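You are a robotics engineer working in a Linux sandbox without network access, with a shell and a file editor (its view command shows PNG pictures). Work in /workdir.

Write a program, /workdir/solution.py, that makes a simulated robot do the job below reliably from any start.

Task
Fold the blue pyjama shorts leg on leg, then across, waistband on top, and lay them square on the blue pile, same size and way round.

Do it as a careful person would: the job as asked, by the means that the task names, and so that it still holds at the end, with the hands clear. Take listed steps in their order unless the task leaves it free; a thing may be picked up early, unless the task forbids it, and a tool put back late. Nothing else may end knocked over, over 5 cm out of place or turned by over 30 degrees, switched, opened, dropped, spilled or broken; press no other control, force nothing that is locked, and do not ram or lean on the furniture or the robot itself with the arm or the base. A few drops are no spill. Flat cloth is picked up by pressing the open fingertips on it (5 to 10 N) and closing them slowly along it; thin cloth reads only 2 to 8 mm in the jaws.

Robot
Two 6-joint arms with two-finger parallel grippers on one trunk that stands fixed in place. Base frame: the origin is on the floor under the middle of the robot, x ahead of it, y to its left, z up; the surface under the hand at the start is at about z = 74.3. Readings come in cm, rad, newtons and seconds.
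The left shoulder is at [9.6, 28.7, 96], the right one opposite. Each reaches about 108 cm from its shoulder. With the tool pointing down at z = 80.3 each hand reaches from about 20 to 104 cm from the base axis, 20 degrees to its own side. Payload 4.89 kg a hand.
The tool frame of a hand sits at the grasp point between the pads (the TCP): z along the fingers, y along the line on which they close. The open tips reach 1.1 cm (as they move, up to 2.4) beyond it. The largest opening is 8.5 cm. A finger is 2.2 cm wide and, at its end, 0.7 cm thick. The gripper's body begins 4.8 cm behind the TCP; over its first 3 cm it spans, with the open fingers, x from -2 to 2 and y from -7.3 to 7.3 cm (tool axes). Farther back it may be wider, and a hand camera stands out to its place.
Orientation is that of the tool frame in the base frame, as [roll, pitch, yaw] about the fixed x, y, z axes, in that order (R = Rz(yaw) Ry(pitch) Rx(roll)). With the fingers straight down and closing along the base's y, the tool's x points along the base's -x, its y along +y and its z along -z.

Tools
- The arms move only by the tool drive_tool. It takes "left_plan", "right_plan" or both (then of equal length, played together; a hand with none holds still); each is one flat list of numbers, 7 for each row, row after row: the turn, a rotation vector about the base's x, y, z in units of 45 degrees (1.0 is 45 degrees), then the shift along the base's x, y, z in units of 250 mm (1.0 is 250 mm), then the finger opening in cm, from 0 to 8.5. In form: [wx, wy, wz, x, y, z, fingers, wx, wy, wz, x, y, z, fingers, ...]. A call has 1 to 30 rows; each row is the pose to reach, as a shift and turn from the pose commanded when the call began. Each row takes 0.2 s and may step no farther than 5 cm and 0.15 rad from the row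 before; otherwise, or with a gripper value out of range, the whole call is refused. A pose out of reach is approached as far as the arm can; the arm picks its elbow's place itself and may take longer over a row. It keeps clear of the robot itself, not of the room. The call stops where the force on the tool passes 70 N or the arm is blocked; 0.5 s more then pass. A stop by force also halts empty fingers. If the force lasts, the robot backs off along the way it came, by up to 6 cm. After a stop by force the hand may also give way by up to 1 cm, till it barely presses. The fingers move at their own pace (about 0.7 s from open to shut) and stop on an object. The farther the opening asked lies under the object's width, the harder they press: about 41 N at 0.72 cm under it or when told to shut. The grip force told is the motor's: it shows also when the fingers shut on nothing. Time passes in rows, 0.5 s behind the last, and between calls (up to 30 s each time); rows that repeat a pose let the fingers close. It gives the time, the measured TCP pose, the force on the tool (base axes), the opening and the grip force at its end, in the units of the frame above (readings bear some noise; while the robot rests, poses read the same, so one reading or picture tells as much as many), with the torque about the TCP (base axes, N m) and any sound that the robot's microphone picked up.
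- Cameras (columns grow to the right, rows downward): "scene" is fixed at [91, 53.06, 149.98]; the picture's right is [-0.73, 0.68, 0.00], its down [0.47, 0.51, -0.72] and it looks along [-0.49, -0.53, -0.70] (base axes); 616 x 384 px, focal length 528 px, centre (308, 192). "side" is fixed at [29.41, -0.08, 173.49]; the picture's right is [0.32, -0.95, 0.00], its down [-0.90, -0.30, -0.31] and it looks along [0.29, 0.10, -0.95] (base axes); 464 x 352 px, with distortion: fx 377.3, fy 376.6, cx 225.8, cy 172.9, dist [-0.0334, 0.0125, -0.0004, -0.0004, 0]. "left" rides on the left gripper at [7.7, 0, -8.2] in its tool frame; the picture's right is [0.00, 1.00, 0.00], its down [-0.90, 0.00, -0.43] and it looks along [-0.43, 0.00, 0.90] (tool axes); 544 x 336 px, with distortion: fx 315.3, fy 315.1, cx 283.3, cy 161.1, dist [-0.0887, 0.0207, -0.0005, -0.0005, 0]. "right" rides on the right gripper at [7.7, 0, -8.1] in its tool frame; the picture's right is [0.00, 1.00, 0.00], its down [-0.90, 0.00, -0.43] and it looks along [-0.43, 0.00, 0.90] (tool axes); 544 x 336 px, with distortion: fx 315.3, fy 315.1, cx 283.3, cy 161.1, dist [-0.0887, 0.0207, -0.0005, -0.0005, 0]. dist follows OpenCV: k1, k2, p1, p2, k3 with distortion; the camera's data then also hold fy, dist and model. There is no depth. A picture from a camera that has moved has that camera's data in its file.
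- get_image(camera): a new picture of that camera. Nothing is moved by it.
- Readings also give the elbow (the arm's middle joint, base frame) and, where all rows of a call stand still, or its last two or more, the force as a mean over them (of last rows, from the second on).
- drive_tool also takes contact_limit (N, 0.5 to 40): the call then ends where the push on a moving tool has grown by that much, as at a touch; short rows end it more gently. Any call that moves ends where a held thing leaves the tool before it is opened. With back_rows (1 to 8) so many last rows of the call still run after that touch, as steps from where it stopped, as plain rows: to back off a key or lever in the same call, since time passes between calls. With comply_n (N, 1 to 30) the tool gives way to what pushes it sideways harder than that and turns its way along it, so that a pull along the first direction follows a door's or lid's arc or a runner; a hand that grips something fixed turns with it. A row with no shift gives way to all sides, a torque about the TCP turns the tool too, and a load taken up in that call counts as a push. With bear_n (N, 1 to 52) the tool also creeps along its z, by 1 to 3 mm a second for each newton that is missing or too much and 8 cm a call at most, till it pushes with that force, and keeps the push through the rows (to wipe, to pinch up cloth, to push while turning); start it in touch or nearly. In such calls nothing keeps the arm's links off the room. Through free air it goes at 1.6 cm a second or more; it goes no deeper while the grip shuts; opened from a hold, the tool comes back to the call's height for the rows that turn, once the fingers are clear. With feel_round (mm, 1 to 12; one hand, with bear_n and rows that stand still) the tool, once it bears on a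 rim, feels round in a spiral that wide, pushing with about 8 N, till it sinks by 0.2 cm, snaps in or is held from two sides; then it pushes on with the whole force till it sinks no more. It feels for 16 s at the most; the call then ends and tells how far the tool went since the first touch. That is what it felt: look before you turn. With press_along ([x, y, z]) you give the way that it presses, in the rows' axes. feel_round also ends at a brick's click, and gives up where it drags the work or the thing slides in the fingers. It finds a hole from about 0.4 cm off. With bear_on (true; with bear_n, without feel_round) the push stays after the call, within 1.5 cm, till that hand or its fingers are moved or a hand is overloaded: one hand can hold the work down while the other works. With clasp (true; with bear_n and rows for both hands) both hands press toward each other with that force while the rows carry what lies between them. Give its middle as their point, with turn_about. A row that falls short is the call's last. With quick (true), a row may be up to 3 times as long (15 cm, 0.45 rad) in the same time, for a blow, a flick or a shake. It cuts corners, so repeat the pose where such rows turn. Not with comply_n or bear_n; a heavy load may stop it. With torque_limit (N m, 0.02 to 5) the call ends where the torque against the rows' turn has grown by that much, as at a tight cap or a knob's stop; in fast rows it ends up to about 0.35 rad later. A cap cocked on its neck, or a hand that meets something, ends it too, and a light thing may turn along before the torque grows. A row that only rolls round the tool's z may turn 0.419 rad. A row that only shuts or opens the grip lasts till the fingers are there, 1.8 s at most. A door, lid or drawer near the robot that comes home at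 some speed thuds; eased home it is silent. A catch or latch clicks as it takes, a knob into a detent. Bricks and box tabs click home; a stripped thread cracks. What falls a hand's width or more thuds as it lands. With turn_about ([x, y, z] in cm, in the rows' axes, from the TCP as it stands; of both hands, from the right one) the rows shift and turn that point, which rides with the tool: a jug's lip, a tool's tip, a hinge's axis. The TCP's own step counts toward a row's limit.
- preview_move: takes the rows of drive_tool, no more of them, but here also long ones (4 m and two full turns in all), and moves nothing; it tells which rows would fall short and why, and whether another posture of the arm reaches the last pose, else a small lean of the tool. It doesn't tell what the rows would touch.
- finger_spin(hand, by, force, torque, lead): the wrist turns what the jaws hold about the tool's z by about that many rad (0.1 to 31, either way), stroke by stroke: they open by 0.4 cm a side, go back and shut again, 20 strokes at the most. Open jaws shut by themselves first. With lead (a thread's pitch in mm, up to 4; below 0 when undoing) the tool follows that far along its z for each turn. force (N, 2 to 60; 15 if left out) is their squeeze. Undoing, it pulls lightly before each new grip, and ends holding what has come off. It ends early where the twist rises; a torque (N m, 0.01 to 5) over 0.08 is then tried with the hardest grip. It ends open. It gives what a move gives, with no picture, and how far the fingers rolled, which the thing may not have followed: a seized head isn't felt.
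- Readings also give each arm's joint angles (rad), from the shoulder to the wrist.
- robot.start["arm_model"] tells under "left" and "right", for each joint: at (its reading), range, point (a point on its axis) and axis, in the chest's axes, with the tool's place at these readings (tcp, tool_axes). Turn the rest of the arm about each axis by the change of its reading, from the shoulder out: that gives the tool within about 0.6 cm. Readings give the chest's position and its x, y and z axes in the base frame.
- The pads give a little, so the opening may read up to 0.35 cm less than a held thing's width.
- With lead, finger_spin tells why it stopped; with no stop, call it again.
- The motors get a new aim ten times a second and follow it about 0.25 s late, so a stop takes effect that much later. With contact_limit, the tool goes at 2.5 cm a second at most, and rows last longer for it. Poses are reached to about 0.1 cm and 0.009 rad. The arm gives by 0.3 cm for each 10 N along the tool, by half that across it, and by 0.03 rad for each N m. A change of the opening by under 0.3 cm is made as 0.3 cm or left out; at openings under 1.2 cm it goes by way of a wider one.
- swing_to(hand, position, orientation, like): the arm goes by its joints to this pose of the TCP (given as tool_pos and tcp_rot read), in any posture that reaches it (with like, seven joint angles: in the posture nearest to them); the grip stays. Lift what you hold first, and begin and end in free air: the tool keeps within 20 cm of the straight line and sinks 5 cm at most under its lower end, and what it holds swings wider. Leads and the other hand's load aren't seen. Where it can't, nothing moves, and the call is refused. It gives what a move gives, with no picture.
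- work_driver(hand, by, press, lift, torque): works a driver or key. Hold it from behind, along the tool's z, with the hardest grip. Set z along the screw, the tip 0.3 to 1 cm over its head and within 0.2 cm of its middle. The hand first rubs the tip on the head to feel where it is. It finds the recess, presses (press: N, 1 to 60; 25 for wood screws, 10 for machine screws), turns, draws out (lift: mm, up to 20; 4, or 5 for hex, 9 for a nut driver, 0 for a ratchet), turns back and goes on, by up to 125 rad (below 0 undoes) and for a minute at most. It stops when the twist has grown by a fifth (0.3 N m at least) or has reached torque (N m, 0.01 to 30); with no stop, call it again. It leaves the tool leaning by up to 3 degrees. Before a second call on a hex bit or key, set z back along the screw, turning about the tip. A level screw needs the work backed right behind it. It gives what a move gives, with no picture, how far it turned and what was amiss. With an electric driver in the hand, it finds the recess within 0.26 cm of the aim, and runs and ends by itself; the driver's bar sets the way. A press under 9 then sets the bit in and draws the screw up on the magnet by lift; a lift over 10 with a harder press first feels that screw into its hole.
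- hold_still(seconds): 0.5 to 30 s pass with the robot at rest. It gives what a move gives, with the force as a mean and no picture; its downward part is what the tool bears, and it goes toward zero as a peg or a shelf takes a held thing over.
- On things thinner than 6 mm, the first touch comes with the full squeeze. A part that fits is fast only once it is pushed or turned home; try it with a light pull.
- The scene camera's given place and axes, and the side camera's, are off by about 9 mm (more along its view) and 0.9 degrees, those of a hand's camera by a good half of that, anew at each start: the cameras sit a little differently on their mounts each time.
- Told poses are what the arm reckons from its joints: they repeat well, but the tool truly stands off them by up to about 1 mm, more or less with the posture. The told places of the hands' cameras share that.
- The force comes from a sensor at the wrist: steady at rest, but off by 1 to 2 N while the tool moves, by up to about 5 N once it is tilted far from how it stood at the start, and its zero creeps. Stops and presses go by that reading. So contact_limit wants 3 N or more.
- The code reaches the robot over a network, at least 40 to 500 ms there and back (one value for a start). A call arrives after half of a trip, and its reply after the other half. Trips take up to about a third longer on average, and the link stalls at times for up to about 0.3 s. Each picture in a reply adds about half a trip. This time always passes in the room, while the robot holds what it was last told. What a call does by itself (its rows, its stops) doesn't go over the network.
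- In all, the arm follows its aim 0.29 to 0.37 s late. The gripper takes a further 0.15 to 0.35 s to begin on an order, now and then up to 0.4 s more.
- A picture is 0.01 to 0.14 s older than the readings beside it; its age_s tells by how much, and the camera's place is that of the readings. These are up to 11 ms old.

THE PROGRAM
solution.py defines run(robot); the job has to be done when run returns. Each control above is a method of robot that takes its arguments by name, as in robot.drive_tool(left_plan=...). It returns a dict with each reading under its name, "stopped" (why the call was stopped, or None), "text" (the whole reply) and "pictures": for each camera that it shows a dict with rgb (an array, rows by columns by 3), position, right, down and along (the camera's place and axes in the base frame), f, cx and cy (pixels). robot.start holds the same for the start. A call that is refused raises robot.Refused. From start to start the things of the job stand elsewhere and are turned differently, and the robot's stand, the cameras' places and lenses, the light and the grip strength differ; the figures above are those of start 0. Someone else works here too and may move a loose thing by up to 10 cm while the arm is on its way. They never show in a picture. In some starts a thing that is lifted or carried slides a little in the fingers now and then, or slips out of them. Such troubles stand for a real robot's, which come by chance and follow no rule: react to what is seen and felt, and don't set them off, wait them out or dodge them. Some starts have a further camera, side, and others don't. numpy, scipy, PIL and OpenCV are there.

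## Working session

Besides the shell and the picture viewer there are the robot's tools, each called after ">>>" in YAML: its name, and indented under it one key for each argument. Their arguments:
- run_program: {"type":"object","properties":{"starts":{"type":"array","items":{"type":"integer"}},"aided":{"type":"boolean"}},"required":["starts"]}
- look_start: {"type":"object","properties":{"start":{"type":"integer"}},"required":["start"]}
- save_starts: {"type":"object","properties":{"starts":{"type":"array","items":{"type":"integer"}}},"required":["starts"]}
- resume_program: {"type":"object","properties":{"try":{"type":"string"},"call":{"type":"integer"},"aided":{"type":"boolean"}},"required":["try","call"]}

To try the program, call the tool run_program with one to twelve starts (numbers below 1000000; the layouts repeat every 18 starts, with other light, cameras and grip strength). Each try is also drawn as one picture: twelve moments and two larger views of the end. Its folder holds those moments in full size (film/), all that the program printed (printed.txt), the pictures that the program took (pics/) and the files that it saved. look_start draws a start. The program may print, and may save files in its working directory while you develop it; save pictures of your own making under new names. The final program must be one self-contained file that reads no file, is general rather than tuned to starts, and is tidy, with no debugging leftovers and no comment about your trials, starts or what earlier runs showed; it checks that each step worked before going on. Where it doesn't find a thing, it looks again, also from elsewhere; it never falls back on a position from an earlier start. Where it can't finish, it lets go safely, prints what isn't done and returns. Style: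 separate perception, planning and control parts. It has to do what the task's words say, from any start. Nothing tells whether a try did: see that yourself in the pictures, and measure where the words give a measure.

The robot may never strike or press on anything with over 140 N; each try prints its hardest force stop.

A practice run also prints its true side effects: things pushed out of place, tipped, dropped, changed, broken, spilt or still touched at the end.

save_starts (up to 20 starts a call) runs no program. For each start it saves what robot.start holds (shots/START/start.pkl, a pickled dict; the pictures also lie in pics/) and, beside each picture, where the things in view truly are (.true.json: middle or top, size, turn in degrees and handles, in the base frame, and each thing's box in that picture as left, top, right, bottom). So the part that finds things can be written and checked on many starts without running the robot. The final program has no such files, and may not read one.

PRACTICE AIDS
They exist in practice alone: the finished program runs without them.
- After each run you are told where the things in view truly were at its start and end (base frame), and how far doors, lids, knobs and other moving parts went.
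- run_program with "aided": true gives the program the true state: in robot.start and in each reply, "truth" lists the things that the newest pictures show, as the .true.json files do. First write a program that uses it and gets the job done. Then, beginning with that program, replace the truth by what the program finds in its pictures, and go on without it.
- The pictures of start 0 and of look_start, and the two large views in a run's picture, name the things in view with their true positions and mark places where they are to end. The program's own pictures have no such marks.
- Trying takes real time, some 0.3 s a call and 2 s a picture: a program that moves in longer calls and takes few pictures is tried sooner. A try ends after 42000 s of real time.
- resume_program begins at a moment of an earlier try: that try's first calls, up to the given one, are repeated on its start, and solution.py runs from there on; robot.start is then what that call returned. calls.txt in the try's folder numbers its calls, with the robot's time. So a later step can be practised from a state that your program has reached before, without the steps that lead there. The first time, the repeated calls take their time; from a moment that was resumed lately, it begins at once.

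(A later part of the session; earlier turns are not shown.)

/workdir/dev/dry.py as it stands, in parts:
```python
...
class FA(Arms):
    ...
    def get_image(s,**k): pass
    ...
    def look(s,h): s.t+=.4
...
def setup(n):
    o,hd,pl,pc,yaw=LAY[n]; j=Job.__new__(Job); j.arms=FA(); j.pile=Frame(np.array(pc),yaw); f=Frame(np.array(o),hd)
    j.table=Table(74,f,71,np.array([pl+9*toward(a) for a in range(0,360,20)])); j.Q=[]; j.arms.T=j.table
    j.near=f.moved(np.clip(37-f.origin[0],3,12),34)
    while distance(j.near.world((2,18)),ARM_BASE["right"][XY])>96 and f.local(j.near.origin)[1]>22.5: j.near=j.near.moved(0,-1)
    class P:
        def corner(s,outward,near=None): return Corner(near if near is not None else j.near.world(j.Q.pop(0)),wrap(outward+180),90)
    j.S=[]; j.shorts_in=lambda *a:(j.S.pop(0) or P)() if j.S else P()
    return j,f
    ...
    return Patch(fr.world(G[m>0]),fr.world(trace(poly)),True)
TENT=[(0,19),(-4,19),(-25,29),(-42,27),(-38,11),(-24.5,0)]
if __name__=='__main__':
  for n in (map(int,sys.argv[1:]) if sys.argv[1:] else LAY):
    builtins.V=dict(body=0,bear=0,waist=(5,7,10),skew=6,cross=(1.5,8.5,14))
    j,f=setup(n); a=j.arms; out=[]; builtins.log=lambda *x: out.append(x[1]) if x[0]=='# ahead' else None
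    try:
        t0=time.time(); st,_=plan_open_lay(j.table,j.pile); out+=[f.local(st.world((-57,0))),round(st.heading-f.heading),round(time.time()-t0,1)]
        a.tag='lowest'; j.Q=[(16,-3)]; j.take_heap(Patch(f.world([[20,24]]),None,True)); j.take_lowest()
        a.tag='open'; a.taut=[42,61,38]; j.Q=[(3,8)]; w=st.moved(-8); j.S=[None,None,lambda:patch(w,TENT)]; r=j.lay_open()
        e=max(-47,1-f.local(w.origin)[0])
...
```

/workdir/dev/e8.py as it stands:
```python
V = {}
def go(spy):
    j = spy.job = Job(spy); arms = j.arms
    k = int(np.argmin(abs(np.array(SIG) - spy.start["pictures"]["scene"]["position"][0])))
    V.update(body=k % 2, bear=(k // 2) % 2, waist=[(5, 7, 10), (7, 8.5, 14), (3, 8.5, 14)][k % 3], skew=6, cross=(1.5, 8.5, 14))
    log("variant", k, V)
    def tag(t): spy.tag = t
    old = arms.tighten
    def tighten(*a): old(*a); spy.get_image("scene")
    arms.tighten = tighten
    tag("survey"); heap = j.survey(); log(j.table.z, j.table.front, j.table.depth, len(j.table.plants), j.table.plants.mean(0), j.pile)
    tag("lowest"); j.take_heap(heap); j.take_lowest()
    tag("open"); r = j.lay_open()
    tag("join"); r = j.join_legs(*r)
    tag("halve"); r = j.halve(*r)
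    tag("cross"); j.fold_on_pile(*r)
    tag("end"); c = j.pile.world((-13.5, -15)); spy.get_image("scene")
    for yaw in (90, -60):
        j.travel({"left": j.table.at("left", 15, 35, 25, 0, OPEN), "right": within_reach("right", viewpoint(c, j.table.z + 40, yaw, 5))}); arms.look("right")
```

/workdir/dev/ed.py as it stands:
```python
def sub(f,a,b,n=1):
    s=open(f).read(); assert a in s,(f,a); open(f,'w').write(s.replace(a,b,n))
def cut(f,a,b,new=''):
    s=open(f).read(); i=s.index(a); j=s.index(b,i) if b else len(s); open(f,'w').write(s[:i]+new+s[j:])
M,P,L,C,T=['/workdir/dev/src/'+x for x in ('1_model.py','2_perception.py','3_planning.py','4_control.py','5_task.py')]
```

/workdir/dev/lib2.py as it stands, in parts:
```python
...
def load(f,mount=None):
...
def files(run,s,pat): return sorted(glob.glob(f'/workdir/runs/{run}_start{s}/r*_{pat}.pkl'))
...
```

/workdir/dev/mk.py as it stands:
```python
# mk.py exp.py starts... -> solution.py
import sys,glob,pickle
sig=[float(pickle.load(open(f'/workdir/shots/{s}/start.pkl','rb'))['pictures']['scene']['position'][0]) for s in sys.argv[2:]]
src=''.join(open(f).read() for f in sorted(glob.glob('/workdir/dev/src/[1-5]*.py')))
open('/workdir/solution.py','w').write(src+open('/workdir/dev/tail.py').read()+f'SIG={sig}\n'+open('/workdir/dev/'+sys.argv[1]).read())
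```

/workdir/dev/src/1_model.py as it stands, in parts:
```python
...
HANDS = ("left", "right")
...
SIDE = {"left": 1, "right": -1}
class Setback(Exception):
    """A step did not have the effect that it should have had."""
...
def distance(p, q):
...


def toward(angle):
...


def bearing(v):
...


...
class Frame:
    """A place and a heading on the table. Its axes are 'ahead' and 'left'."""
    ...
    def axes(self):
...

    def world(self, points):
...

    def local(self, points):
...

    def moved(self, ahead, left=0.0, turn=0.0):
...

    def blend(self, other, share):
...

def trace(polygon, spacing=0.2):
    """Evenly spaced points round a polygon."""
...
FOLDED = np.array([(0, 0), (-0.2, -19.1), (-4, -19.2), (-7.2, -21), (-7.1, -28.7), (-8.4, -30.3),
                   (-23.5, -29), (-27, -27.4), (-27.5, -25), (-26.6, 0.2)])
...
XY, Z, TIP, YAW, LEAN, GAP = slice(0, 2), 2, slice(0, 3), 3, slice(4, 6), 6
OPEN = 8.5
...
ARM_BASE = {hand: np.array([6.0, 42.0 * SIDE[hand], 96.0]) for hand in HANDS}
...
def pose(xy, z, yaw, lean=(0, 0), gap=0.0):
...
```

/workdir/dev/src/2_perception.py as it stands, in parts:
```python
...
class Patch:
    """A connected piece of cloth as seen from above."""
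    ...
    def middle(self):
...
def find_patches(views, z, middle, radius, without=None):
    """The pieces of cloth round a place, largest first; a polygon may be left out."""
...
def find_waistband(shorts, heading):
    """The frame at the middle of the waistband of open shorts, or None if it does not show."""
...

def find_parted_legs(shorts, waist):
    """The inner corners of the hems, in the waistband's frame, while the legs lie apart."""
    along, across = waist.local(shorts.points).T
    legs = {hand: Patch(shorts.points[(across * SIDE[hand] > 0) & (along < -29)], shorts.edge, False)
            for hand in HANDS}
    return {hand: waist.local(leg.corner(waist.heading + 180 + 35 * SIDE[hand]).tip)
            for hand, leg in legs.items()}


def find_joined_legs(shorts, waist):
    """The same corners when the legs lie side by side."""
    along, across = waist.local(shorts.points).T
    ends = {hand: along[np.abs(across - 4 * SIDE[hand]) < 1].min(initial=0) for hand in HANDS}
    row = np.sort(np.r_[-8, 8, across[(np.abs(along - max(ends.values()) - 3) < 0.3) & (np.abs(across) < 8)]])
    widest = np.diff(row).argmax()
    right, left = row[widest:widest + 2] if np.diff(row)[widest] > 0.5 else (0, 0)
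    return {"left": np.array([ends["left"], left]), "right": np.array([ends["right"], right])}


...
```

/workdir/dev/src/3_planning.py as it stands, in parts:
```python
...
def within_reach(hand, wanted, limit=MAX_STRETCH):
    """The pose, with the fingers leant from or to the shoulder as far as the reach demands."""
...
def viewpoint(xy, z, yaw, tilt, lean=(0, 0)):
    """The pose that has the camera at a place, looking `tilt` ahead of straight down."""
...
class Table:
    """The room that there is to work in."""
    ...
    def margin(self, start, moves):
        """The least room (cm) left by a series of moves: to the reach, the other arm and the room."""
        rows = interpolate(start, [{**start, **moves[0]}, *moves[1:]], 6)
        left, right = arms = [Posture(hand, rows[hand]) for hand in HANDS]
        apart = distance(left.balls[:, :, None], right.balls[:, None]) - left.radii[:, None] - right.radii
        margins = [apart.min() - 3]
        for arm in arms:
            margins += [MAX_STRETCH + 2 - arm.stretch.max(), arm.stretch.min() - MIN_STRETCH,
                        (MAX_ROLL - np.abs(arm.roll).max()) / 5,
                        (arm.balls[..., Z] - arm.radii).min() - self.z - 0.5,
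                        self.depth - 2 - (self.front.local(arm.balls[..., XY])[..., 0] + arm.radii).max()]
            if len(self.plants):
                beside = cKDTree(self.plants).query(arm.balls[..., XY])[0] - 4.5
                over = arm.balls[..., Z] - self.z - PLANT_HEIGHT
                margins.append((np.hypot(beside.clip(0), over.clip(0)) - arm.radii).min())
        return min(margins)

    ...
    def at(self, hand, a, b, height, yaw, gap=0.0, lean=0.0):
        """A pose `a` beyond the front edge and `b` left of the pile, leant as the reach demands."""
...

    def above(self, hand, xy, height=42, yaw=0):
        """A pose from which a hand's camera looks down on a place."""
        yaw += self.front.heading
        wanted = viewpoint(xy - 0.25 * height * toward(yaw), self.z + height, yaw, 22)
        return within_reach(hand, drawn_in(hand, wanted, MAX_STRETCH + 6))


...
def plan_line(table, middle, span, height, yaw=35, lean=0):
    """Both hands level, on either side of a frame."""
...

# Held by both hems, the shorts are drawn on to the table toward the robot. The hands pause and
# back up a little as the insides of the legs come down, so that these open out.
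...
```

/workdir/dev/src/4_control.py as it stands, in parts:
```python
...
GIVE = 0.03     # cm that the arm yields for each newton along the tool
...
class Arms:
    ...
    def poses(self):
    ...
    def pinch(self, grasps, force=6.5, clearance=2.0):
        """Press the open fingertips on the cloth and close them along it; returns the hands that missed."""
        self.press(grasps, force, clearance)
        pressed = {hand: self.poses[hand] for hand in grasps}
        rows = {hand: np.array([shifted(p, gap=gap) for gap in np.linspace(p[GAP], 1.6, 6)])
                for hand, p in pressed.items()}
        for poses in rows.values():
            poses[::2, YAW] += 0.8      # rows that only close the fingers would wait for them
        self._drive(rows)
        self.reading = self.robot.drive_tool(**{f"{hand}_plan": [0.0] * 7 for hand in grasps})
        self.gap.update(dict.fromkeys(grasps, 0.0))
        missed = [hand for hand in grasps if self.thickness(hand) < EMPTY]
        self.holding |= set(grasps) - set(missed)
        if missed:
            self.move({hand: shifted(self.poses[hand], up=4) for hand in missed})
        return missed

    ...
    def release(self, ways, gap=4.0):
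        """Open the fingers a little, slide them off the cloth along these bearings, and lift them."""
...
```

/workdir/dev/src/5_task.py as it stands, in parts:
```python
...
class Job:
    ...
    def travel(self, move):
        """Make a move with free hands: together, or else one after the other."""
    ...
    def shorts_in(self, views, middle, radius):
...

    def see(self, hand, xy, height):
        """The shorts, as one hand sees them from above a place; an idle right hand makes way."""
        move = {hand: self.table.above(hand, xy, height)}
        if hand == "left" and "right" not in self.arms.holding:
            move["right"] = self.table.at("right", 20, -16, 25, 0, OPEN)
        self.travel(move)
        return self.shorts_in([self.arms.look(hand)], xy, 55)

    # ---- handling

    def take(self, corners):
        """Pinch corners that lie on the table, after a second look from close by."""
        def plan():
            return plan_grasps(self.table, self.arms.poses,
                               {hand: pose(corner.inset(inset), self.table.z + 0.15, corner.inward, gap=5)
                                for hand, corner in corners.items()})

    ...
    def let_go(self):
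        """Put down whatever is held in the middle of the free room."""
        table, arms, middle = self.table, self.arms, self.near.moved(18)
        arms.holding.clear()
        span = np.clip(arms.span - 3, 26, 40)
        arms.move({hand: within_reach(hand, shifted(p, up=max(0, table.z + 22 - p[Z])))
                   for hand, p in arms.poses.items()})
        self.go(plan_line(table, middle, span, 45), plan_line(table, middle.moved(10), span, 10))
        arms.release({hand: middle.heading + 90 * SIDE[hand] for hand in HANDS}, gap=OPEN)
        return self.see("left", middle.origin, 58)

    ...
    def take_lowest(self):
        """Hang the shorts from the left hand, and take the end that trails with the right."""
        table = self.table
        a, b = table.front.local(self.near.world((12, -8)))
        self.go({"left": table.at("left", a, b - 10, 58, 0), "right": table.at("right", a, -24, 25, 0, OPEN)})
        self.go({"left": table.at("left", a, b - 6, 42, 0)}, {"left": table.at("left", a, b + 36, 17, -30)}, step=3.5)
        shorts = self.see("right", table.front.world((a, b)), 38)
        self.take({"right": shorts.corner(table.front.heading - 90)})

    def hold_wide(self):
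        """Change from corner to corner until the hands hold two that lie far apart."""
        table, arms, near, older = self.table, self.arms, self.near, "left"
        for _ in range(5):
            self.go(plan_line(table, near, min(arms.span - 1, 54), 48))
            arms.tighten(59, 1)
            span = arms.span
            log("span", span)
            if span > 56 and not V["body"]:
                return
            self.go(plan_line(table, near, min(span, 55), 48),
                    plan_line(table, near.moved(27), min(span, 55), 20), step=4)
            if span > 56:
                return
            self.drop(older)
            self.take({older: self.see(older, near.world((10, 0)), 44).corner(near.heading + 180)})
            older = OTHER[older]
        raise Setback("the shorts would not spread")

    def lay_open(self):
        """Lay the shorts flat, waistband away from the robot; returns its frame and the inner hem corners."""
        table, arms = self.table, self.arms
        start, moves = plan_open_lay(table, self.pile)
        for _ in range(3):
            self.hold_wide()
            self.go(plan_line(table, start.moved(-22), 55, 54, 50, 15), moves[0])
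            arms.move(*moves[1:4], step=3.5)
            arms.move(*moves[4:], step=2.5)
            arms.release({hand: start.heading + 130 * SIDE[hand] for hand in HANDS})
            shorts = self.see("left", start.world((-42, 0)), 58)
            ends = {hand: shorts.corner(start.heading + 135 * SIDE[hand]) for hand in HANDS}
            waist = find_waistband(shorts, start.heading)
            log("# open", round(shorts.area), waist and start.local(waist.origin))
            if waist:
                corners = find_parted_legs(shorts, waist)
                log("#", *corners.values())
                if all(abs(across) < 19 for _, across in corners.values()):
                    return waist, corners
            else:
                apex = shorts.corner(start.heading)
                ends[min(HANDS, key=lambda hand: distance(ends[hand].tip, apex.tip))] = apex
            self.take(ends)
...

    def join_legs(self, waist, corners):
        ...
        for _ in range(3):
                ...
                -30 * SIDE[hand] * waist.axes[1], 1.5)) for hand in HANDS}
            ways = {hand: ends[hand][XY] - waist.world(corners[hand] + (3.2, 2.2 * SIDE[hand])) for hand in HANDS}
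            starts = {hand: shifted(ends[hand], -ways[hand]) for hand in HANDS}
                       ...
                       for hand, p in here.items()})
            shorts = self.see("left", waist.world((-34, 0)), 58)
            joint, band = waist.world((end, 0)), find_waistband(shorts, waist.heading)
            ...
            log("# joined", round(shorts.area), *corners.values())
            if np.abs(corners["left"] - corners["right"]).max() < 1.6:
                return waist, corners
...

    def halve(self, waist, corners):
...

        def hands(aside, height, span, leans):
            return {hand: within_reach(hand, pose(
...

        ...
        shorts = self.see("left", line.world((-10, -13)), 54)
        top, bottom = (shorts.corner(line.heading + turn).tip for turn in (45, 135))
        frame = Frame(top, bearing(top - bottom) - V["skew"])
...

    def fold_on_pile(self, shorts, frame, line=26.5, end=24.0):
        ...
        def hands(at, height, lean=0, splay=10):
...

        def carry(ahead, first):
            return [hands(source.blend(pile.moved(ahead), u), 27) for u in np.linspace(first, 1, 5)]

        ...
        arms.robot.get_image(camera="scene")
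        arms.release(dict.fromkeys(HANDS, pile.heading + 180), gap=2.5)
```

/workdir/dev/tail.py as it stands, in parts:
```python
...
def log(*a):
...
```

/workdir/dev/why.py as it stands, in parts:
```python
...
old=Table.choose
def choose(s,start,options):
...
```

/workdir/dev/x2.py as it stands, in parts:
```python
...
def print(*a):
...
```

View /workdir/dev/m.jpg

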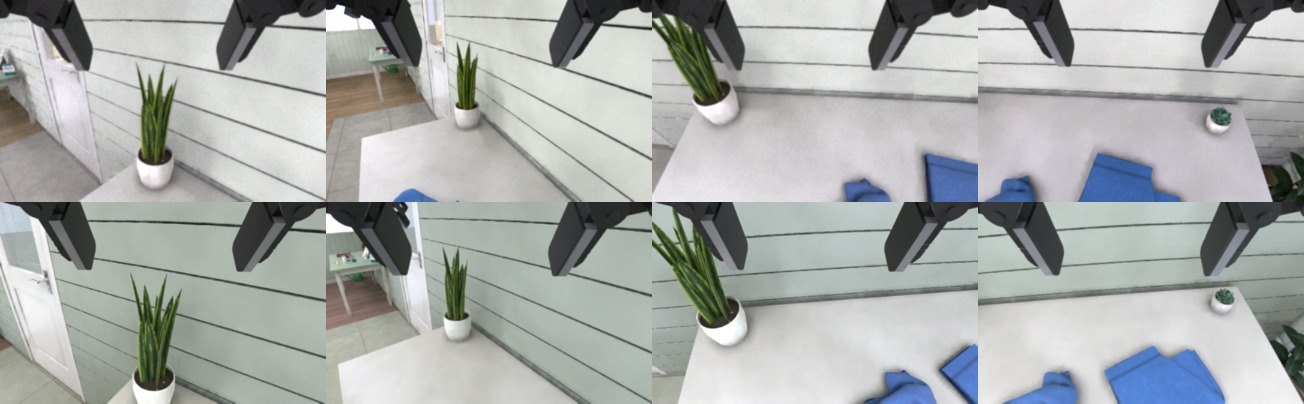

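```bash
cd /workdir/dev; python - <<'E'
from ed import *
sub(L,'[0] - 4.5\n','[0] - 2\n')
cut(L,'# Held by both hems',None,'''# Held by both hems, the shorts are drawn on to the table toward the robot. The hands back up
# as the insides of the legs touch down, so that these open out.
# Each entry: way drawn, height, slack between the hands, their inward yaw and their lean.
OPEN_LAY = ((0, 54, 11, 50, 30), (4, 48, 10, 50, 24), (24, 30, 10, 50, 6), (31, 21, 1.5, 50, 0),
            (32, 15, 1.5, 50, 0), (23, 10, 1.5, 50, 0), (20, 5, 3, 50, 0), (23, 2, 8, 50, 0),
            (30, 1.7, 9, 50, 0), (38, 1.5, 10, 50, 0), (48, 1.2, 17, 50, 0))
HEM_TO_HEM = 65.0


def plan_open_lay(table, start, taut=HEM_TO_HEM, lay=OPEN_LAY):
    return [plan_line(table, start.moved(-way), taut - slack, height, yaw, lean)
            for way, height, slack, yaw, lean in lay]


def place_open_lay(table, pile):
    """Where to begin laying the shorts open: clear of pile and plants, with the hems in easy reach."""
    pile_edge = cKDTree(pile.world(trace(FOLDED, 1)))
    best = max(3, 32 - table.front.world((0, 35))[0])
    places = sorted(product(range(0, 15), range(26, 42), range(-14, 7, 4)),
                    key=lambda p: p[0] + 0.2 * abs(p[1] - 34) + 0.25 * abs(p[2] + 2))
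    for short, b, turn in places:
        hems = table.front.moved(best - short, b, turn)
        start = hems.moved(57)
        low = start.world([(-way, (slack - HEM_TO_HEM) / 2) for way, height, slack, *_ in OPEN_LAY if height < 5])
        far = max(distance(start.world((0, 27 * SIDE[hand])), ARM_BASE[hand][XY]) for hand in HANDS)
        if (pile_edge.query(low)[0].min() < 3 or far > 100
                or distance(hems.world((4, 0)), ARM_BASE["right"][XY]) > 97
                or (distance(table.plants[:, None], start.world([(0, 30), (-6, 30)])) < 2).any()):
            continue
        moves = plan_open_lay(table, start)
        if table.margin(moves[0], moves) >= 0:
            return start
    raise Setback("there is no room to lay the shorts open")
''')
sub(C,'''        for poses in rows.values():
''','''        for poses in rows.values():
            poses[-1, Z] += GIVE * (force - 3)
''')
cut(T,'    def see(','    # ---- handling','''    def see(self, hand, place, height, whole=True):
        """The shorts, as one hand sees them from above a place, and from beside it if parts are hidden."""
        table, views = self.table, []
        for shift in ((0, 0), (14, 0), (-6, 12), (-6, -12)):
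            move = {hand: table.above(hand, place.moved(*shift), height)}
            if hand == "left" and "right" not in self.arms.holding:
                move["right"] = table.at("right", 20, -16, 25, 0, OPEN)
            self.travel(move)
            views.append(self.arms.look(hand))
            shorts = self.shorts_in(views, place.origin, 60)
            if shorts.whole or not whole:
                break
        return shorts

''')
cut(L,'    def above(','        return within_reach(hand, drawn_in','''    def above(self, hand, place, height):
        """A pose from which a hand's camera looks down on a place."""
        wanted = viewpoint(place.world((-0.25 * height, 0)), self.z + height, place.heading, 22)
''')
sub(T,'self.see("left", middle.origin, 58)','self.see("left", middle, 58)')
sub(T,'self.see("right", table.front.world((a, b)), 38)','self.see("right", table.front.moved(a, b), 38, whole=False)')
sub(T,'self.see(older, near.world((10, 0)), 44)','self.see(older, near.moved(10), 44, whole=False)')
sub(T,'''            arms.tighten(59, 1)
            span = arms.span
            log("span", span)
            if span > 56 and not V["body"]:
                return
''','''            arms.tighten(68, 1)
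            span = arms.span
            log("span", span)
            if span > 57:
                return span + 0.5
''')
sub(T,'''            if span > 56:
                return
''','')
cut(T,'        start, moves = plan_open_lay','            ends = {hand: shorts.corner','''        start = place_open_lay(table, self.pile)
        for attempt in range(2):
            taut = self.hold_wide()
            moves = plan_open_lay(table, start, taut)
            self.go(plan_line(table, start.moved(-22), 55, 54, 50, 15))
            arms.move(moves[0])
            arms.move(*moves[1:3], step=3.5)
            for n, (name, lay) in enumerate(V["lays"][::1 - 2 * attempt]):
                if n: arms.move(*plan_open_lay(table, start, taut, [(40, 8, 11, 50, 0), (28, 26, 7, 50, 0)]))
                moves = plan_open_lay(table, start, taut, lay + OPEN_LAY[-3:])
                arms.move(moves[0], step=3.5)
                arms.move(*moves[1:], step=2.5)
                arms.robot.tag = "lay" + name; arms.robot.get_image(camera="side"); arms.robot.tag = "open"
            arms.release({hand: start.heading + 130 * SIDE[hand] for hand in HANDS})
            shorts = self.see("left", start.moved(-42), 58)
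''')
sub(T,'''                log("#", *corners.values())
                if all(abs(across) < 19 for _, across in corners.values()):''','''                log("#", corners and [*corners.values()])
                if corners:''')
cut(P,'def find_parted_legs','def find_joined_legs','''def find_parted_legs(shorts, waist):
    """The inner corners of the hems in the waistband's frame, or None if one is tucked away."""
    along, across = waist.local(shorts.points).T
    corners = {}
    for hand in HANDS:
        leg = Patch(shorts.points[(across * SIDE[hand] > 0) & (along < -26)], shorts.edge, False)
        if leg.area < 150:
            return None
        corner = leg.corner(waist.heading + 180 + 40 * SIDE[hand])
        corners[hand] = waist.local(corner.tip)
        if corner.angle > 130 or abs(corners[hand][1]) > 19 or corners[hand][0] > -31:
            return None
    return corners


''')
sub(T,'self.see("left", waist.world((-34, 0)), 58)','self.see("left", waist.moved(-34), 58)')
sub(T,'(3.2, 2.2 * SIDE[hand])','(3.2, 2.9 * SIDE[hand])')
sub(T,'.max() < 1.6:','.max() < 1.9:')
cut(T,'        def hands(aside,','        top, bottom =','''        def hands(at, heights, span, leans):
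            half = np.sqrt(span ** 2 - (heights[0] - heights[1]) ** 2) / 2
            return {hand: within_reach(hand, pose(
                at.world((SIDE[hand] * half, 0)), table.z + height,
                at.heading + 180 * round((grasps[hand][YAW] - line.heading) / 180),
                lean * at.axes[1])) for hand, height, lean in zip(HANDS, heights, leans)}

        def path(span, end, lean):
            high, low = (0, lean), (-30, lean / 2 - 30)
            return [hands(line.moved(0, -4), (20, 22), min(span, arms.span - 1), high),
                    hands(end.moved(0, -20, 12), (27, 29), span, high),
                    hands(end.moved(0, -V["drag"], 28), (23, 28), span, high),
                    hands(end.moved(0, -4), (3, 3), span, low), hands(end, (1.2, 1.2), span, low),
                    hands(end.moved(0, 3.5), (5, 5), span, low)]

        span = 41 - inset
        hem = line.moved(-arms.span / 2)
        hem = hem.moved(max(0, 7 - table.front.local(hem.origin)[0]))
        for turn, aside, lean in product((0, 10, 20), (2, 4, -2, -6), (0, 20, 40, 60)):
            end = hem.moved(0, -aside, turn).moved(span / 2)
            if table.margin(arms.poses, path(span, end, lean)) >= 0:
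                break
        log("# ahead", (turn, aside, lean))
        self.go(*path(span, end, lean)[:3], step=3.5)
        arms.tighten(47 - inset, 1)
        log("span", arms.span)
        arms.move(*path(arms.span, end, lean)[3:-1], step=3.5)
        arms.release(dict.fromkeys(HANDS, end.heading + 90), gap=3)
        line = end
        shorts = self.see("left", end.moved(-10, -8), 54)
''')
cut(T,'        def carry(','        arms.release(dict.fromkeys(HANDS, pile','''        def path(ahead, first, lean):
            carry = [hands(source.blend(pile.moved(ahead), u), 26, 40 * u) for u in np.linspace(first, 1, 5)]
            return carry + [hands(pile.moved(ahead - 2), 21, 40), hands(pile.moved(3 - end), 3, lean, 5),
                            hands(pile.moved(-end), 1.6, lean, 5)]

        most = max(ahead for ahead in range(-20, 15) if distance(pile.world((ahead, -3)), ARM_BASE["left"][XY]) < 108)
        moves = table.choose(arms.poses, (path(*option) for option in product(range(most, -14, -2), (0, 0.3), (35, 15, -5))))
        arms.move(*moves[:5], step=3.5)
        log("# ahead", pile.local(arms.poses["left"][XY]))
        arms.robot.get_image(camera="side")
        arms.move(*moves[5:], step=3)
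        arms.robot.get_image(camera="side")
''')
sub('dry.py',"    j.table=Table(74,f,71,np.array([pl+9*toward(a) for a in range(0,360,20)]))","    j.table=Table(74,f,71,pickle.load(open('lay.pkl','rb'))[n][1])")
sub('dry.py',"a.taut=[42,61,38]","a.taut=[42,64,38]")
LAYS='''LAYS = [("A", ((31, 23, 4, 50, 0), (31, 19, 4, 50, 0), (22, 13, 4, 50, 0), (19, 5, 4, 50, 0), (23, 2, 8, 50, 0))),
        ("B", ((31, 21, 1.5, 50, 0), (32, 15, 1.5, 50, 0), (23, 10, 1.5, 50, 0), (20, 5, 3, 50, 0), (23, 2, 8, 50, 0))),
        ("C", ((31, 21, 1.5, 95, -30), (32, 15, 1.5, 95, -30), (23, 10, 1.5, 95, -30), (20, 5, 3, 95, -30), (23, 2, 8, 80, -20))),
        ("D", ((33, 21, 1.5, 80, 0), (33, 17, 1.5, 80, 0), (17, 9, 1.5, 80, 0), (17, 5, 3, 80, 0), (23, 2, 8, 70, 0)))]
'''
sub('dry.py',"if __name__=='__main__':",LAYS+"if __name__=='__main__':")
sub('dry.py',"dict(body=0,","dict(lays=LAYS,drag=38,")
sub('e8.py','V = {}\n','V = {}\n'+LAYS)
sub('e8.py','body=k % 2, bear=(k // 2) % 2','lays=[LAYS[0]] + [LAYS[1 + (k // 3 + i) % 3] for i in range(3)], drag=38, bear=k % 2')
sub('e8.py','old(*a); spy.get_image("scene")','old(*a); spy.tag == "halve" and (spy.get_image("scene"), spy.get_image("side"))')
E
time python why.py; python mk.py e8.py 0 2 4 6 7 12 13 14 16 17 1 15
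```

```text
Traceback (most recent call last):
  File "/workdir/dev/why.py", line 16, in <module>
    exec(open('dry.py').read().split("if __name__=='__main__':")[1].replace('\n  ','\n'))
    ~~~~^^^^^^^^^^^^^^^^^^^^^^^^^^^^^^^^^^^^^^^^^^^^^^^^^^^^^^^^^^^^^^^^^^^^^^^^^^^^^^^^^
  File "<string>", line 6, in <module>
ValueError: too many values to unpack (expected 2)

real	0m0.567s
user	0m0.608s
sys	0m0.084s
```

```bash
cd /workdir/dev; sed -i 's/st,_=plan_open_lay(/st=place_open_lay(/; s/    class P:/    class P:\n        whole=True/' dry.py; time python why.py | cut -c1-200
```

```text
  MARGIN -2.1 open ['move', 'lay_open', '<module>'] 28Traceback (most recent call last):
  File "/workdir/dev/why.py", line 16, in <module>
    exec(open('dry.py').read().split("if __name__=='__main__':")[1].replace('\n  ','\n'))
    ~~~~^^^^^^^^^^^^^^^^^^^^^^^^^^^^^^^^^^^^^^^^^^^^^^^^^^^^^^^^^^^^^^^^^^^^^^^^^^^^^^^^^
  File "<string>", line 8, in <module>
  File "<string>", line 928, in lay_open
  File "<string>", line 919, in hold_wide
  File "/workdir/dev/dry.py", line 33, in corner
    def corner(s,outward,near=None): return Corner(near if near is not None else j.near.world(j.Q.pop(0)),wrap(outward+180),90)
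                                                                                              ~~~~~~~^^^
IndexError: pop from empty list

real	0m2.051s
user	0m2.136s
sys	0m0.048s
```

```bash
cd /workdir/dev; sed -i 's/(-42,27),(-38,11)/(-41,27),(-40,10)/' dry.py; sed -i 's/corner.angle > 130/corner.angle > 140/' src/2_perception.py; python - <<'E'
from lib2 import *
for s in (0,1,2,4,6,7,12,13,14,15,16,17):
    f=[f for f in files('024',s,'left_open') if int(os.path.basename(f)[1:4])>79][0]; v=load(f); t=[t for t in v.r['truth'] if 'neck' in t][0]
    sh=find_patches([v],t['neck'][2],t['centre'][:2],(45,45))[0]; w=find_waistband(sh,5)
    if not w: print(s,'no waist'); continue
    al,ac=w.local(sh.points).T; o=[]
    for h in HANDS:
        c=Patch(sh.points[(ac*SIDE[h]>0)&(al<-26)],None,0).corner(w.heading+180+40*SIDE[h]); o+=[w.local(c.tip).round(),round(c.angle)]
    print(s,sh.whole,*o,bool(find_parted_legs(sh,w)))
E
time python why.py | cut -c1-200
```

```text
0 False [-31.  15.] 109 [-44. -15.] 79 False
1 no waist
2 False [-26.   0.] 1 [-40.  -9.] 136 False
4 False [-41.  10.] 134 [-42. -15.] 138 True
6 False [-26.   5.] 35 [-40. -11.] 131 False
7 False [-27.   0.] 2 [-41.  -4.] 118 False
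12 False [-43.  24.] 63 [-36. -11.] 120 False
13 False [-27.   0.] 6 [-41. -10.] 144 False
14 False [-33.  16.] 174 [-37.  -7.] 126 False
15 False [-44.  22.] 66 [-26.  -8.] 48 False
16 False [-34.   9.] 136 [-38.  -9.] 117 True
17 False [-38.  12.] 152 [-37.  -9.] 132 False
  MARGIN -2.1 open ['move', 'lay_open', '<module>'] 28
  MARGIN -0.8 halve ['move', 'release', 'halve'] 8
0 ok 184 [ 3. 29.] -14 0.6 (0, 2, 20) [14.   -4.58]
  MARGIN -1.3 open ['move', 'lay_open', '<module>'] 28
1 ok 183 [ 2. 26.] -6 0.3 (0, 2, 0) [11.   -4.58]
  MARGIN -3.0 open ['move', 'lay_open', '<module>'] 28
2 ok 184 [ 5.71 33.  ] -2 0.3 (0, 2, 0) [14.   -4.58]
4 ok 183 [-9. 32.] -2 0.1 (0, 2, 60) [ 6.   -4.58]
  MARGIN -0.7 halve ['move', 'release', 'halve'] 8
6 ok 185 [ 1. 34.] -2 0.0 (0, 2, 20) [-5.   -4.58]
  MARGIN -2.5 open ['move', 'lay_open', '<module>'] 28
  MARGIN -0.9 halve ['move', 'release', 'halve'] 8
7 ok 183 [ 3.05 34.  ] -2 0.0 (0, 2, 20) [14.   -4.58]
  MARGIN -1.5 open ['move', 'lay_open', '<module>'] 28
  MARGIN -1.1 halve ['move', 'release', 'halve'] 8
12 ok 184 [-2. 37.] -10 0.1 (0, 2, 60) [ 2.   -4.58]
  MARGIN -3.0 open ['move', 'lay_open', '<module>'] 28
  MARGIN -0.6 open ['move', 'lay_open', '<module>'] 27
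  MARGIN -0.4 halve ['move', 'release', 'halve'] 9
13 ok 183 [ 7.19 32.  ] -2 0.2 (0, 2, 0) [14.   -4.58]
  MARGIN -5.0 open ['move', 'lay_open', '<module>'] 28
  MARGIN -3.0 open ['move', 'lay_open', '<module>'] 27
  MARGIN -3.1 cross ['move', 'release', 'fold_on_pile'] 8
14 ok 185 [ 3.96 36.  ] -14 0.6 (0, 2, 0) [14.   -4.58]
  MARGIN -2.0 open ['move', 'lay_open', '<module>'] 28
15 ok 185 [ 3. 34.] -2 0.0 (0, 2, 0) [14.   -4.58]
  MARGIN -3.0 open ['move', 'lay_open', '<module>'] 28
  MARGIN -3.0 open ['move', 'lay_open', '<module>'] 27
  MARGIN -1.0 halve ['move', 'release', 'halve'] 8
16 ok 185 [ 2. 27.] -10 0.0 (0, 4, 60) [14.   -4.58]
17 ok 183 [-6. 34.] 2 0.1 (0, 2, 40) [-8.   -4.58]
real	0m18.334s
user	0m17.964s
sys	0m0.113s
```

```bash
cd /workdir/dev; python - <<'E'
from ed import *
cut(P,'def find_parted_legs','def find_joined_legs','''def find_parted_legs(shorts, waist):
    """The inner corners of the hems in the waistband's frame, or None if one is tucked away."""
    edge, corners = waist.local(shorts.edge), {}
    fork = edge[(edge[:, 0] < -15) & (np.abs(edge[:, 1]) < 8)]
    if len(fork) == 0:
        return None
    crotch = fork[fork[:, 0].argmax()]
    for hand in HANDS:
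        outer = waist.local(shorts.corner(waist.heading + 135 * SIDE[hand]).tip)
        along, out = (Frame(crotch, bearing(outer - crotch)).local(edge) * (1, SIDE[hand])).T
        out[((edge - crotch)[:, 1] * SIDE[hand] < 0) | (along < 5)] = 0
        if out.max() < 4.5:
            return None
        corners[hand] = edge[out > out.max() - 0.3].mean(0)
    return corners


''')
sub(T,'start.moved(-42), 58)','start.moved(-42), 66)')
sub(T,'waist.moved(-34), 58)','waist.moved(-35), 66)')
sub(T,'''                if n: arms.move(''','''                moves = plan_open_lay(table, start, taut, lay + OPEN_LAY[-3:])
                if n and table.margin(moves[0], moves) < -1.4: log("# skip", name); continue
                if n: arms.move(''')
for f in ('dry.py','e8.py'): sub(f,'95, -30','95, -20',9)
E
python - <<'E'
from lib2 import *
for s in (0,1,2,4,6,7,12,13,14,15,16,17):
    f=[f for f in files('024',s,'left_open') if int(os.path.basename(f)[1:4])>79][0]; v=load(f); t=[t for t in v.r['truth'] if 'neck' in t][0]
    sh=find_patches([v],t['neck'][2],t['centre'][:2],(45,45))[0]; w=find_waistband(sh,5)
    print(s,w and find_parted_legs(sh,w))
E
time python why.py 0 14 16| cut -c1-200;  python mk.py e8.py 0 2 4 6 7 12 13 14 16 17 1 15
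```

```text
0 None
1 None
2 None
4 None
6 None
7 None
12 None
13 None
14 None
15 None
16 None
17 {'left': array([-37.68,  12.11]), 'right': array([-37.29,  -8.84])}
  MARGIN -0.8 halve ['move', 'release', 'halve'] 8
0 ok 184 [ 3. 29.] -14 0.5 (0, 2, 20) [14.   -4.58]
  MARGIN -3.1 cross ['move', 'release', 'fold_on_pile'] 8
14 ok 165 [ 3.96 36.  ] -14 0.6 (0, 2, 0) [14.   -4.58]
  MARGIN -1.0 halve ['move', 'release', 'halve'] 8
16 ok 165 [ 2. 27.] -10 0.0 (0, 4, 60) [14.   -4.58]
real	0m6.383s
user	0m6.440s
sys	0m0.050s
```

```bash
cd /workdir/dev; sed -i 's/out.max() < 4.5/out.max() < 3.2/' src/2_perception.py; python mk.py e8.py 0 2 4 6 7 12 13 14 16 17 1 15; python -c "import ast;ast.parse(open('/workdir/solution.py').read())"
```

```text
(no output)
```

>>> run_program:
  starts: [0,2,4,6,7,12,13,14,16,17,1,15]
  aided: true

```text
start 0: the program ran to its end; ended at 85 s after 55 calls; force stops 0; side effects: pyjama shorts is still touched; picture: runs/025_start0/film.png
truly, at the start (base frame, cm): blue pyjama shorts middle [48.9, 14.0, 76.9], its own corners (two of the hem, then the upper outer ends) [[50.7, 21.9, 74.4], [53.6, 4.5, 74.4], [48.3, 15.0, 76.4], [51.1, 16.3, 77.1]], the middle of its top edge [52.1, 21.6, 76.7], 21% lying open; folded pyjama shorts middle [54.9, -26.2, 76.7], turned -105.0 degrees; folded pyjama shorts middle [53.5, -25.0, 75.1], turned -107.0 degrees; snake plant middle [91.6, 62.7, 99.3], turned -82.0 degrees
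truly, at the end (base frame, cm): blue pyjama shorts middle [46.5, 46.8, 86.3], its own corners (two of the hem, then the upper outer ends) [[45.6, 32.2, 74.4], [50.1, 23.2, 75.3], [51.1, 55.2, 88.0], [53.3, 55.7, 87.4]], the middle of its top edge [47.7, 55.8, 96.3], 23% lying open
Setback('there is no cloth in the right hand')

start 2: the program ran to its end; ended at 307 s after 139 calls; force stops 0; side effects: pyjama shorts is still touched; picture: runs/025_start2/film.png
truly, at the start (base frame, cm): blue pyjama shorts middle [44.9, -0.8, 75.9], its own corners (two of the hem, then the upper outer ends) [[47.2, 7.0, 73.5], [49.1, -10.6, 73.5], [44.4, 0.2, 75.4], [47.3, 1.4, 76.1]], the middle of its top edge [48.5, 6.6, 75.8], 21% lying open; folded pyjama shorts middle [58.6, -39.9, 75.7], turned -78.0 degrees; folded pyjama shorts middle [57.0, -39.7, 74.1], turned -80.0 degrees
truly, at the end (base frame, cm): blue pyjama shorts middle [59.5, 9.6, 74.3], its own corners (two of the hem, then the upper outer ends) [[39.5, 33.1, 73.6], [36.9, -13.7, 74.5], [78.9, -8.7, 75.1], [79.2, 28.5, 74.3]], the middle of its top edge [79.3, 9.7, 73.5], 63% lying open; folded pyjama shorts middle [57.0, -39.7, 74.1], turned -80.0 degrees; folded pyjama shorts middle [58.6, -39.9, 75.7], turned -78.0 degrees
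Setback('the shorts would not lie open')

start 4: the program ran to its end; ended at 272 s after 143 calls; force stops 0; side effects: pyjama shorts is still touched; picture: runs/025_start4/film.png
truly, at the start (base frame, cm): blue pyjama shorts middle [72.8, 13.1, 76.6], its own corners (two of the hem, then the upper outer ends) [[75.2, 20.8, 74.1], [76.9, 3.3, 74.1], [72.3, 14.1, 76.1], [75.2, 15.3, 76.8]], the middle of its top edge [76.5, 20.5, 76.4], 21% lying open; folded pyjama shorts middle [81.9, -30.1, 76.4], turned -74.0 degrees
truly, at the end (base frame, cm): blue pyjama shorts middle [74.4, 19.5, 74.9], its own corners (two of the hem, then the upper outer ends) [[54.7, 45.2, 73.7], [52.6, -4.7, 73.0], [91.3, -1.1, 75.4], [96.0, 35.9, 75.0]], the middle of its top edge [94.0, 17.5, 74.5], 62% lying open; folded pyjama shorts middle [79.8, -29.6, 74.8], turned -77.0 degrees; folded pyjama shorts middle [81.9, -30.1, 76.4], turned -74.0 degrees
Setback('the shorts would not lie open')

start 6: the program ran to its end; ended at 279 s after 142 calls; force stops 0; side effects: pyjama shorts is still touched; picture: runs/025_start6/film.png
truly, at the start (base frame, cm): blue pyjama shorts middle [67.6, -5.0, 75.7], its own corners (two of the hem, then the upper outer ends) [[71.8, 1.9, 73.2], [69.1, -15.5, 73.2], [67.3, -3.8, 75.1], [70.5, -3.5, 75.8]], the middle of its top edge [73.0, 1.2, 75.5], 21% lying open; folded pyjama shorts middle [74.6, -47.4, 75.5], turned -77.0 degrees; folded pyjama shorts middle [72.6, -47.0, 73.8], turned -80.0 degrees
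truly, at the end (base frame, cm): blue pyjama shorts middle [74.8, 4.5, 74.1], its own corners (two of the hem, then the upper outer ends) [[54.7, 28.8, 73.1], [50.7, -18.0, 73.1], [93.7, -15.1, 74.2], [95.2, 22.3, 75.0]], the middle of its top edge [95.3, 3.6, 73.3], 62% lying open; folded pyjama shorts middle [72.6, -47.0, 73.8], turned -80.0 degrees; folded pyjama shorts middle [74.6, -47.4, 75.5], turned -77.0 degrees
Setback('the shorts would not lie open')

start 7: the program ran to its end; ended at 303 s after 139 calls; force stops 0; side effects: pyjama shorts is still touched; picture: runs/025_start7/film.png
truly, at the start (base frame, cm): blue pyjama shorts middle [48.3, 8.0, 77.1], its own corners (two of the hem, then the upper outer ends) [[50.1, 15.9, 74.6], [53.0, -1.5, 74.6], [47.6, 9.1, 76.6], [50.5, 10.4, 77.3]], the middle of its top edge [51.4, 15.6, 76.9], 21% lying open; folded pyjama shorts middle [45.2, -29.6, 76.9], turned -98.0 degrees; folded pyjama shorts middle [43.2, -29.2, 75.2], turned -101.0 degrees
truly, at the end (base frame, cm): blue pyjama shorts middle [59.6, 18.7, 75.5], its own corners (two of the hem, then the upper outer ends) [[43.3, 44.9, 74.6], [34.4, -2.3, 76.1], [75.6, -1.1, 75.6], [79.1, 35.7, 75.5]], the middle of its top edge [77.4, 16.9, 74.7], 56% lying open; folded pyjama shorts middle [43.2, -29.2, 75.2], turned -101.0 degrees; folded pyjama shorts middle [45.2, -29.6, 76.9], turned -98.0 degrees
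Setback('the shorts would not lie open')

start 12: the program ran to its end; ended at 299 s after 147 calls; force stops 0; side effects: pyjama shorts is still touched; picture: runs/025_start12/film.png
truly, at the start (base frame, cm): blue pyjama shorts middle [72.2, 4.9, 76.2], its own corners (two of the hem, then the upper outer ends) [[76.2, 11.9, 73.7], [73.9, -5.6, 73.7], [71.9, 6.0, 75.7], [75.0, 6.4, 76.4]], the middle of its top edge [77.4, 11.2, 76.0], 21% lying open; folded pyjama shorts middle [81.1, -31.4, 76.0], turned -84.0 degrees; folded pyjama shorts middle [79.2, -31.8, 74.4], turned -87.0 degrees
truly, at the end (base frame, cm): blue pyjama shorts middle [74.9, 16.7, 74.7], its own corners (two of the hem, then the upper outer ends) [[56.7, 38.9, 73.9], [50.2, -4.9, 74.9], [93.3, -2.7, 75.5], [94.9, 34.4, 75.0]], the middle of its top edge [94.8, 15.4, 73.9], 62% lying open; folded pyjama shorts middle [79.2, -31.8, 74.4], turned -87.0 degrees; folded pyjama shorts middle [81.1, -31.4, 76.0], turned -84.0 degrees
Setback('the shorts would not lie open')

start 13: the program ran to its end; ended at 252 s after 142 calls; force stops 0; side effects: pyjama shorts is still touched; picture: runs/025_start13/film.png
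truly, at the start (base frame, cm): blue pyjama shorts middle [43.0, 5.4, 75.8], its own corners (two of the hem, then the upper outer ends) [[45.9, 13.0, 73.3], [46.4, -4.6, 73.3], [42.6, 6.5, 75.3], [45.6, 7.4, 76.0]], the middle of its top edge [47.2, 12.5, 75.6], 21% lying open; folded pyjama shorts middle [49.0, -33.8, 75.6], turned -83.0 degrees; folded pyjama shorts middle [47.2, -33.7, 73.9], turned -86.0 degrees
truly, at the end (base frame, cm): blue pyjama shorts middle [60.5, 15.0, 74.2], its own corners (two of the hem, then the upper outer ends) [[40.5, 37.3, 73.6], [37.1, -7.1, 73.5], [78.9, -4.4, 74.3], [81.7, 32.6, 74.1]], the middle of its top edge [80.4, 13.7, 73.8], 64% lying open; folded pyjama shorts middle [47.2, -33.7, 73.9], turned -86.0 degrees; folded pyjama shorts middle [49.0, -33.8, 75.6], turned -83.0 degrees
Setback('the shorts would not lie open')

start 14: the program ran to its end; ended at 238 s after 132 calls; force stops 0; side effects: pyjama shorts is still touched; picture: runs/025_start14/film.png
truly, at the start (base frame, cm): blue pyjama shorts middle [53.2, 1.9, 76.6], its own corners (two of the hem, then the upper outer ends) [[55.8, 9.6, 74.1], [57.0, -8.0, 74.2], [52.7, 3.0, 76.1], [55.7, 4.0, 76.8]], the middle of its top edge [57.1, 9.2, 76.5], 21% lying open; folded pyjama shorts middle [63.7, -37.6, 76.4], turned -60.0 degrees; folded pyjama shorts middle [61.0, -37.2, 74.8], turned -63.0 degrees
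truly, at the end (base frame, cm): blue pyjama shorts middle [59.0, 12.1, 75.1], its own corners (two of the hem, then the upper outer ends) [[42.5, 35.7, 74.4], [35.3, -9.4, 74.1], [75.1, -8.5, 75.6], [79.7, 28.2, 75.8]], the middle of its top edge [78.4, 9.6, 74.3], 59% lying open; folded pyjama shorts middle [61.0, -37.2, 74.8], turned -63.0 degrees; folded pyjama shorts middle [63.7, -37.6, 76.4], turned -60.0 degrees
Setback('the shorts would not lie open')

start 16: the program ran to its end; ended at 291 s after 134 calls; force stops 0; side effects: pyjama shorts is still touched; picture: runs/025_start16/film.png
truly, at the start (base frame, cm): blue pyjama shorts middle [60.5, 29.6, 76.2], its own corners (two of the hem, then the upper outer ends) [[63.9, 36.9, 73.7], [63.2, 19.3, 73.7], [60.1, 30.7, 75.7], [63.2, 31.4, 76.4]], the middle of its top edge [65.2, 36.3, 76.0], 21% lying open; folded pyjama shorts middle [70.8, -6.0, 76.0], turned -104.0 degrees; folded pyjama shorts middle [69.5, -4.8, 74.3], turned -106.0 degrees
truly, at the end (base frame, cm): blue pyjama shorts middle [71.1, 36.0, 74.7], its own corners (two of the hem, then the upper outer ends) [[57.3, 60.1, 74.1], [46.0, 16.7, 74.1], [85.5, 15.0, 76.6], [94.3, 49.7, 74.8]], the middle of its top edge [91.3, 31.5, 73.8], 61% lying open; folded pyjama shorts middle [69.5, -4.8, 74.3], turned -106.0 degrees; folded pyjama shorts middle [70.9, -5.9, 76.0], turned -103.0 degrees
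Setback('the shorts would not lie open')

start 17: the program ran to its end; ended at 277 s after 144 calls; force stops 0; side effects: pyjama shorts is still touched; picture: runs/025_start17/film.png
truly, at the start (base frame, cm): blue pyjama shorts middle [74.1, 1.3, 76.8], its own corners (two of the hem, then the upper outer ends) [[78.1, 8.3, 74.3], [75.7, -9.2, 74.3], [73.8, 2.4, 76.2], [76.9, 2.9, 76.9]], the middle of its top edge [79.3, 7.6, 76.6], 21% lying open; folded pyjama shorts middle [80.2, -40.3, 76.6], turned -98.0 degrees; folded pyjama shorts middle [78.2, -39.8, 74.9], turned -101.0 degrees
truly, at the end (base frame, cm): blue pyjama shorts middle [75.8, 12.4, 75.2], its own corners (two of the hem, then the upper outer ends) [[56.1, 36.4, 75.1], [52.9, -10.4, 74.2], [93.5, -7.9, 75.3], [96.2, 29.7, 75.2]], the middle of its top edge [95.3, 10.8, 74.4], 61% lying open; folded pyjama shorts middle [78.2, -39.8, 74.9], turned -101.0 degrees; folded pyjama shorts middle [80.2, -40.3, 76.6], turned -98.0 degrees
Setback('the shorts would not lie open')

start 1: the program ran to its end; ended at 317 s after 145 calls; force stops 0; side effects: pyjama shorts is still touched; picture: runs/025_start1/film.png
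truly, at the start (base frame, cm): blue pyjama shorts middle [50.6, 8.8, 77.1], its own corners (two of the hem, then the upper outer ends) [[52.7, 16.6, 74.6], [55.0, -0.9, 74.6], [50.0, 9.8, 76.6], [52.9, 11.0, 77.3]], the middle of its top edge [54.0, 16.2, 76.9], 21% lying open; folded pyjama shorts middle [59.5, -31.2, 76.9], turned -112.0 degrees; folded pyjama shorts middle [58.8, -29.5, 75.2], turned -115.0 degrees
truly, at the end (base frame, cm): blue pyjama shorts middle [61.9, 32.3, 75.4], its own corners (two of the hem, then the upper outer ends) [[38.6, 53.1, 74.9], [40.4, 8.5, 74.5], [82.6, 15.0, 76.5], [81.5, 51.8, 75.6]], the middle of its top edge [82.6, 33.0, 74.9], 65% lying open; folded pyjama shorts middle [58.8, -29.5, 75.2], turned -115.0 degrees; folded pyjama shorts middle [59.5, -31.2, 76.9], turned -112.0 degrees
Setback('the shorts would not lie open')

start 15: the program ran to its end; ended at 262 s after 146 calls; force stops 0; side effects: pyjama shorts is still touched; picture: runs/025_start15/film.png
truly, at the start (base frame, cm): blue pyjama shorts middle [56.0, 6.6, 76.9], its own corners (two of the hem, then the upper outer ends) [[60.3, 13.4, 74.5], [57.4, -3.9, 74.5], [55.8, 7.7, 76.4], [58.9, 8.1, 77.1]], the middle of its top edge [61.5, 12.7, 76.8], 21% lying open; folded pyjama shorts middle [64.6, -38.2, 76.7], turned -74.0 degrees; folded pyjama shorts middle [62.6, -37.9, 75.1], turned -76.0 degrees
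truly, at the end (base frame, cm): blue pyjama shorts middle [67.9, 13.6, 75.4], its own corners (two of the hem, then the upper outer ends) [[48.5, 36.4, 75.0], [45.3, -9.7, 74.5], [87.0, -5.7, 75.5], [87.7, 32.0, 75.6]], the middle of its top edge [87.8, 13.0, 74.6], 61% lying open; folded pyjama shorts middle [62.6, -37.9, 75.1], turned -76.0 degrees; folded pyjama shorts middle [64.6, -38.2, 76.7], turned -74.0 degrees
Setback('the shorts would not lie open')
```

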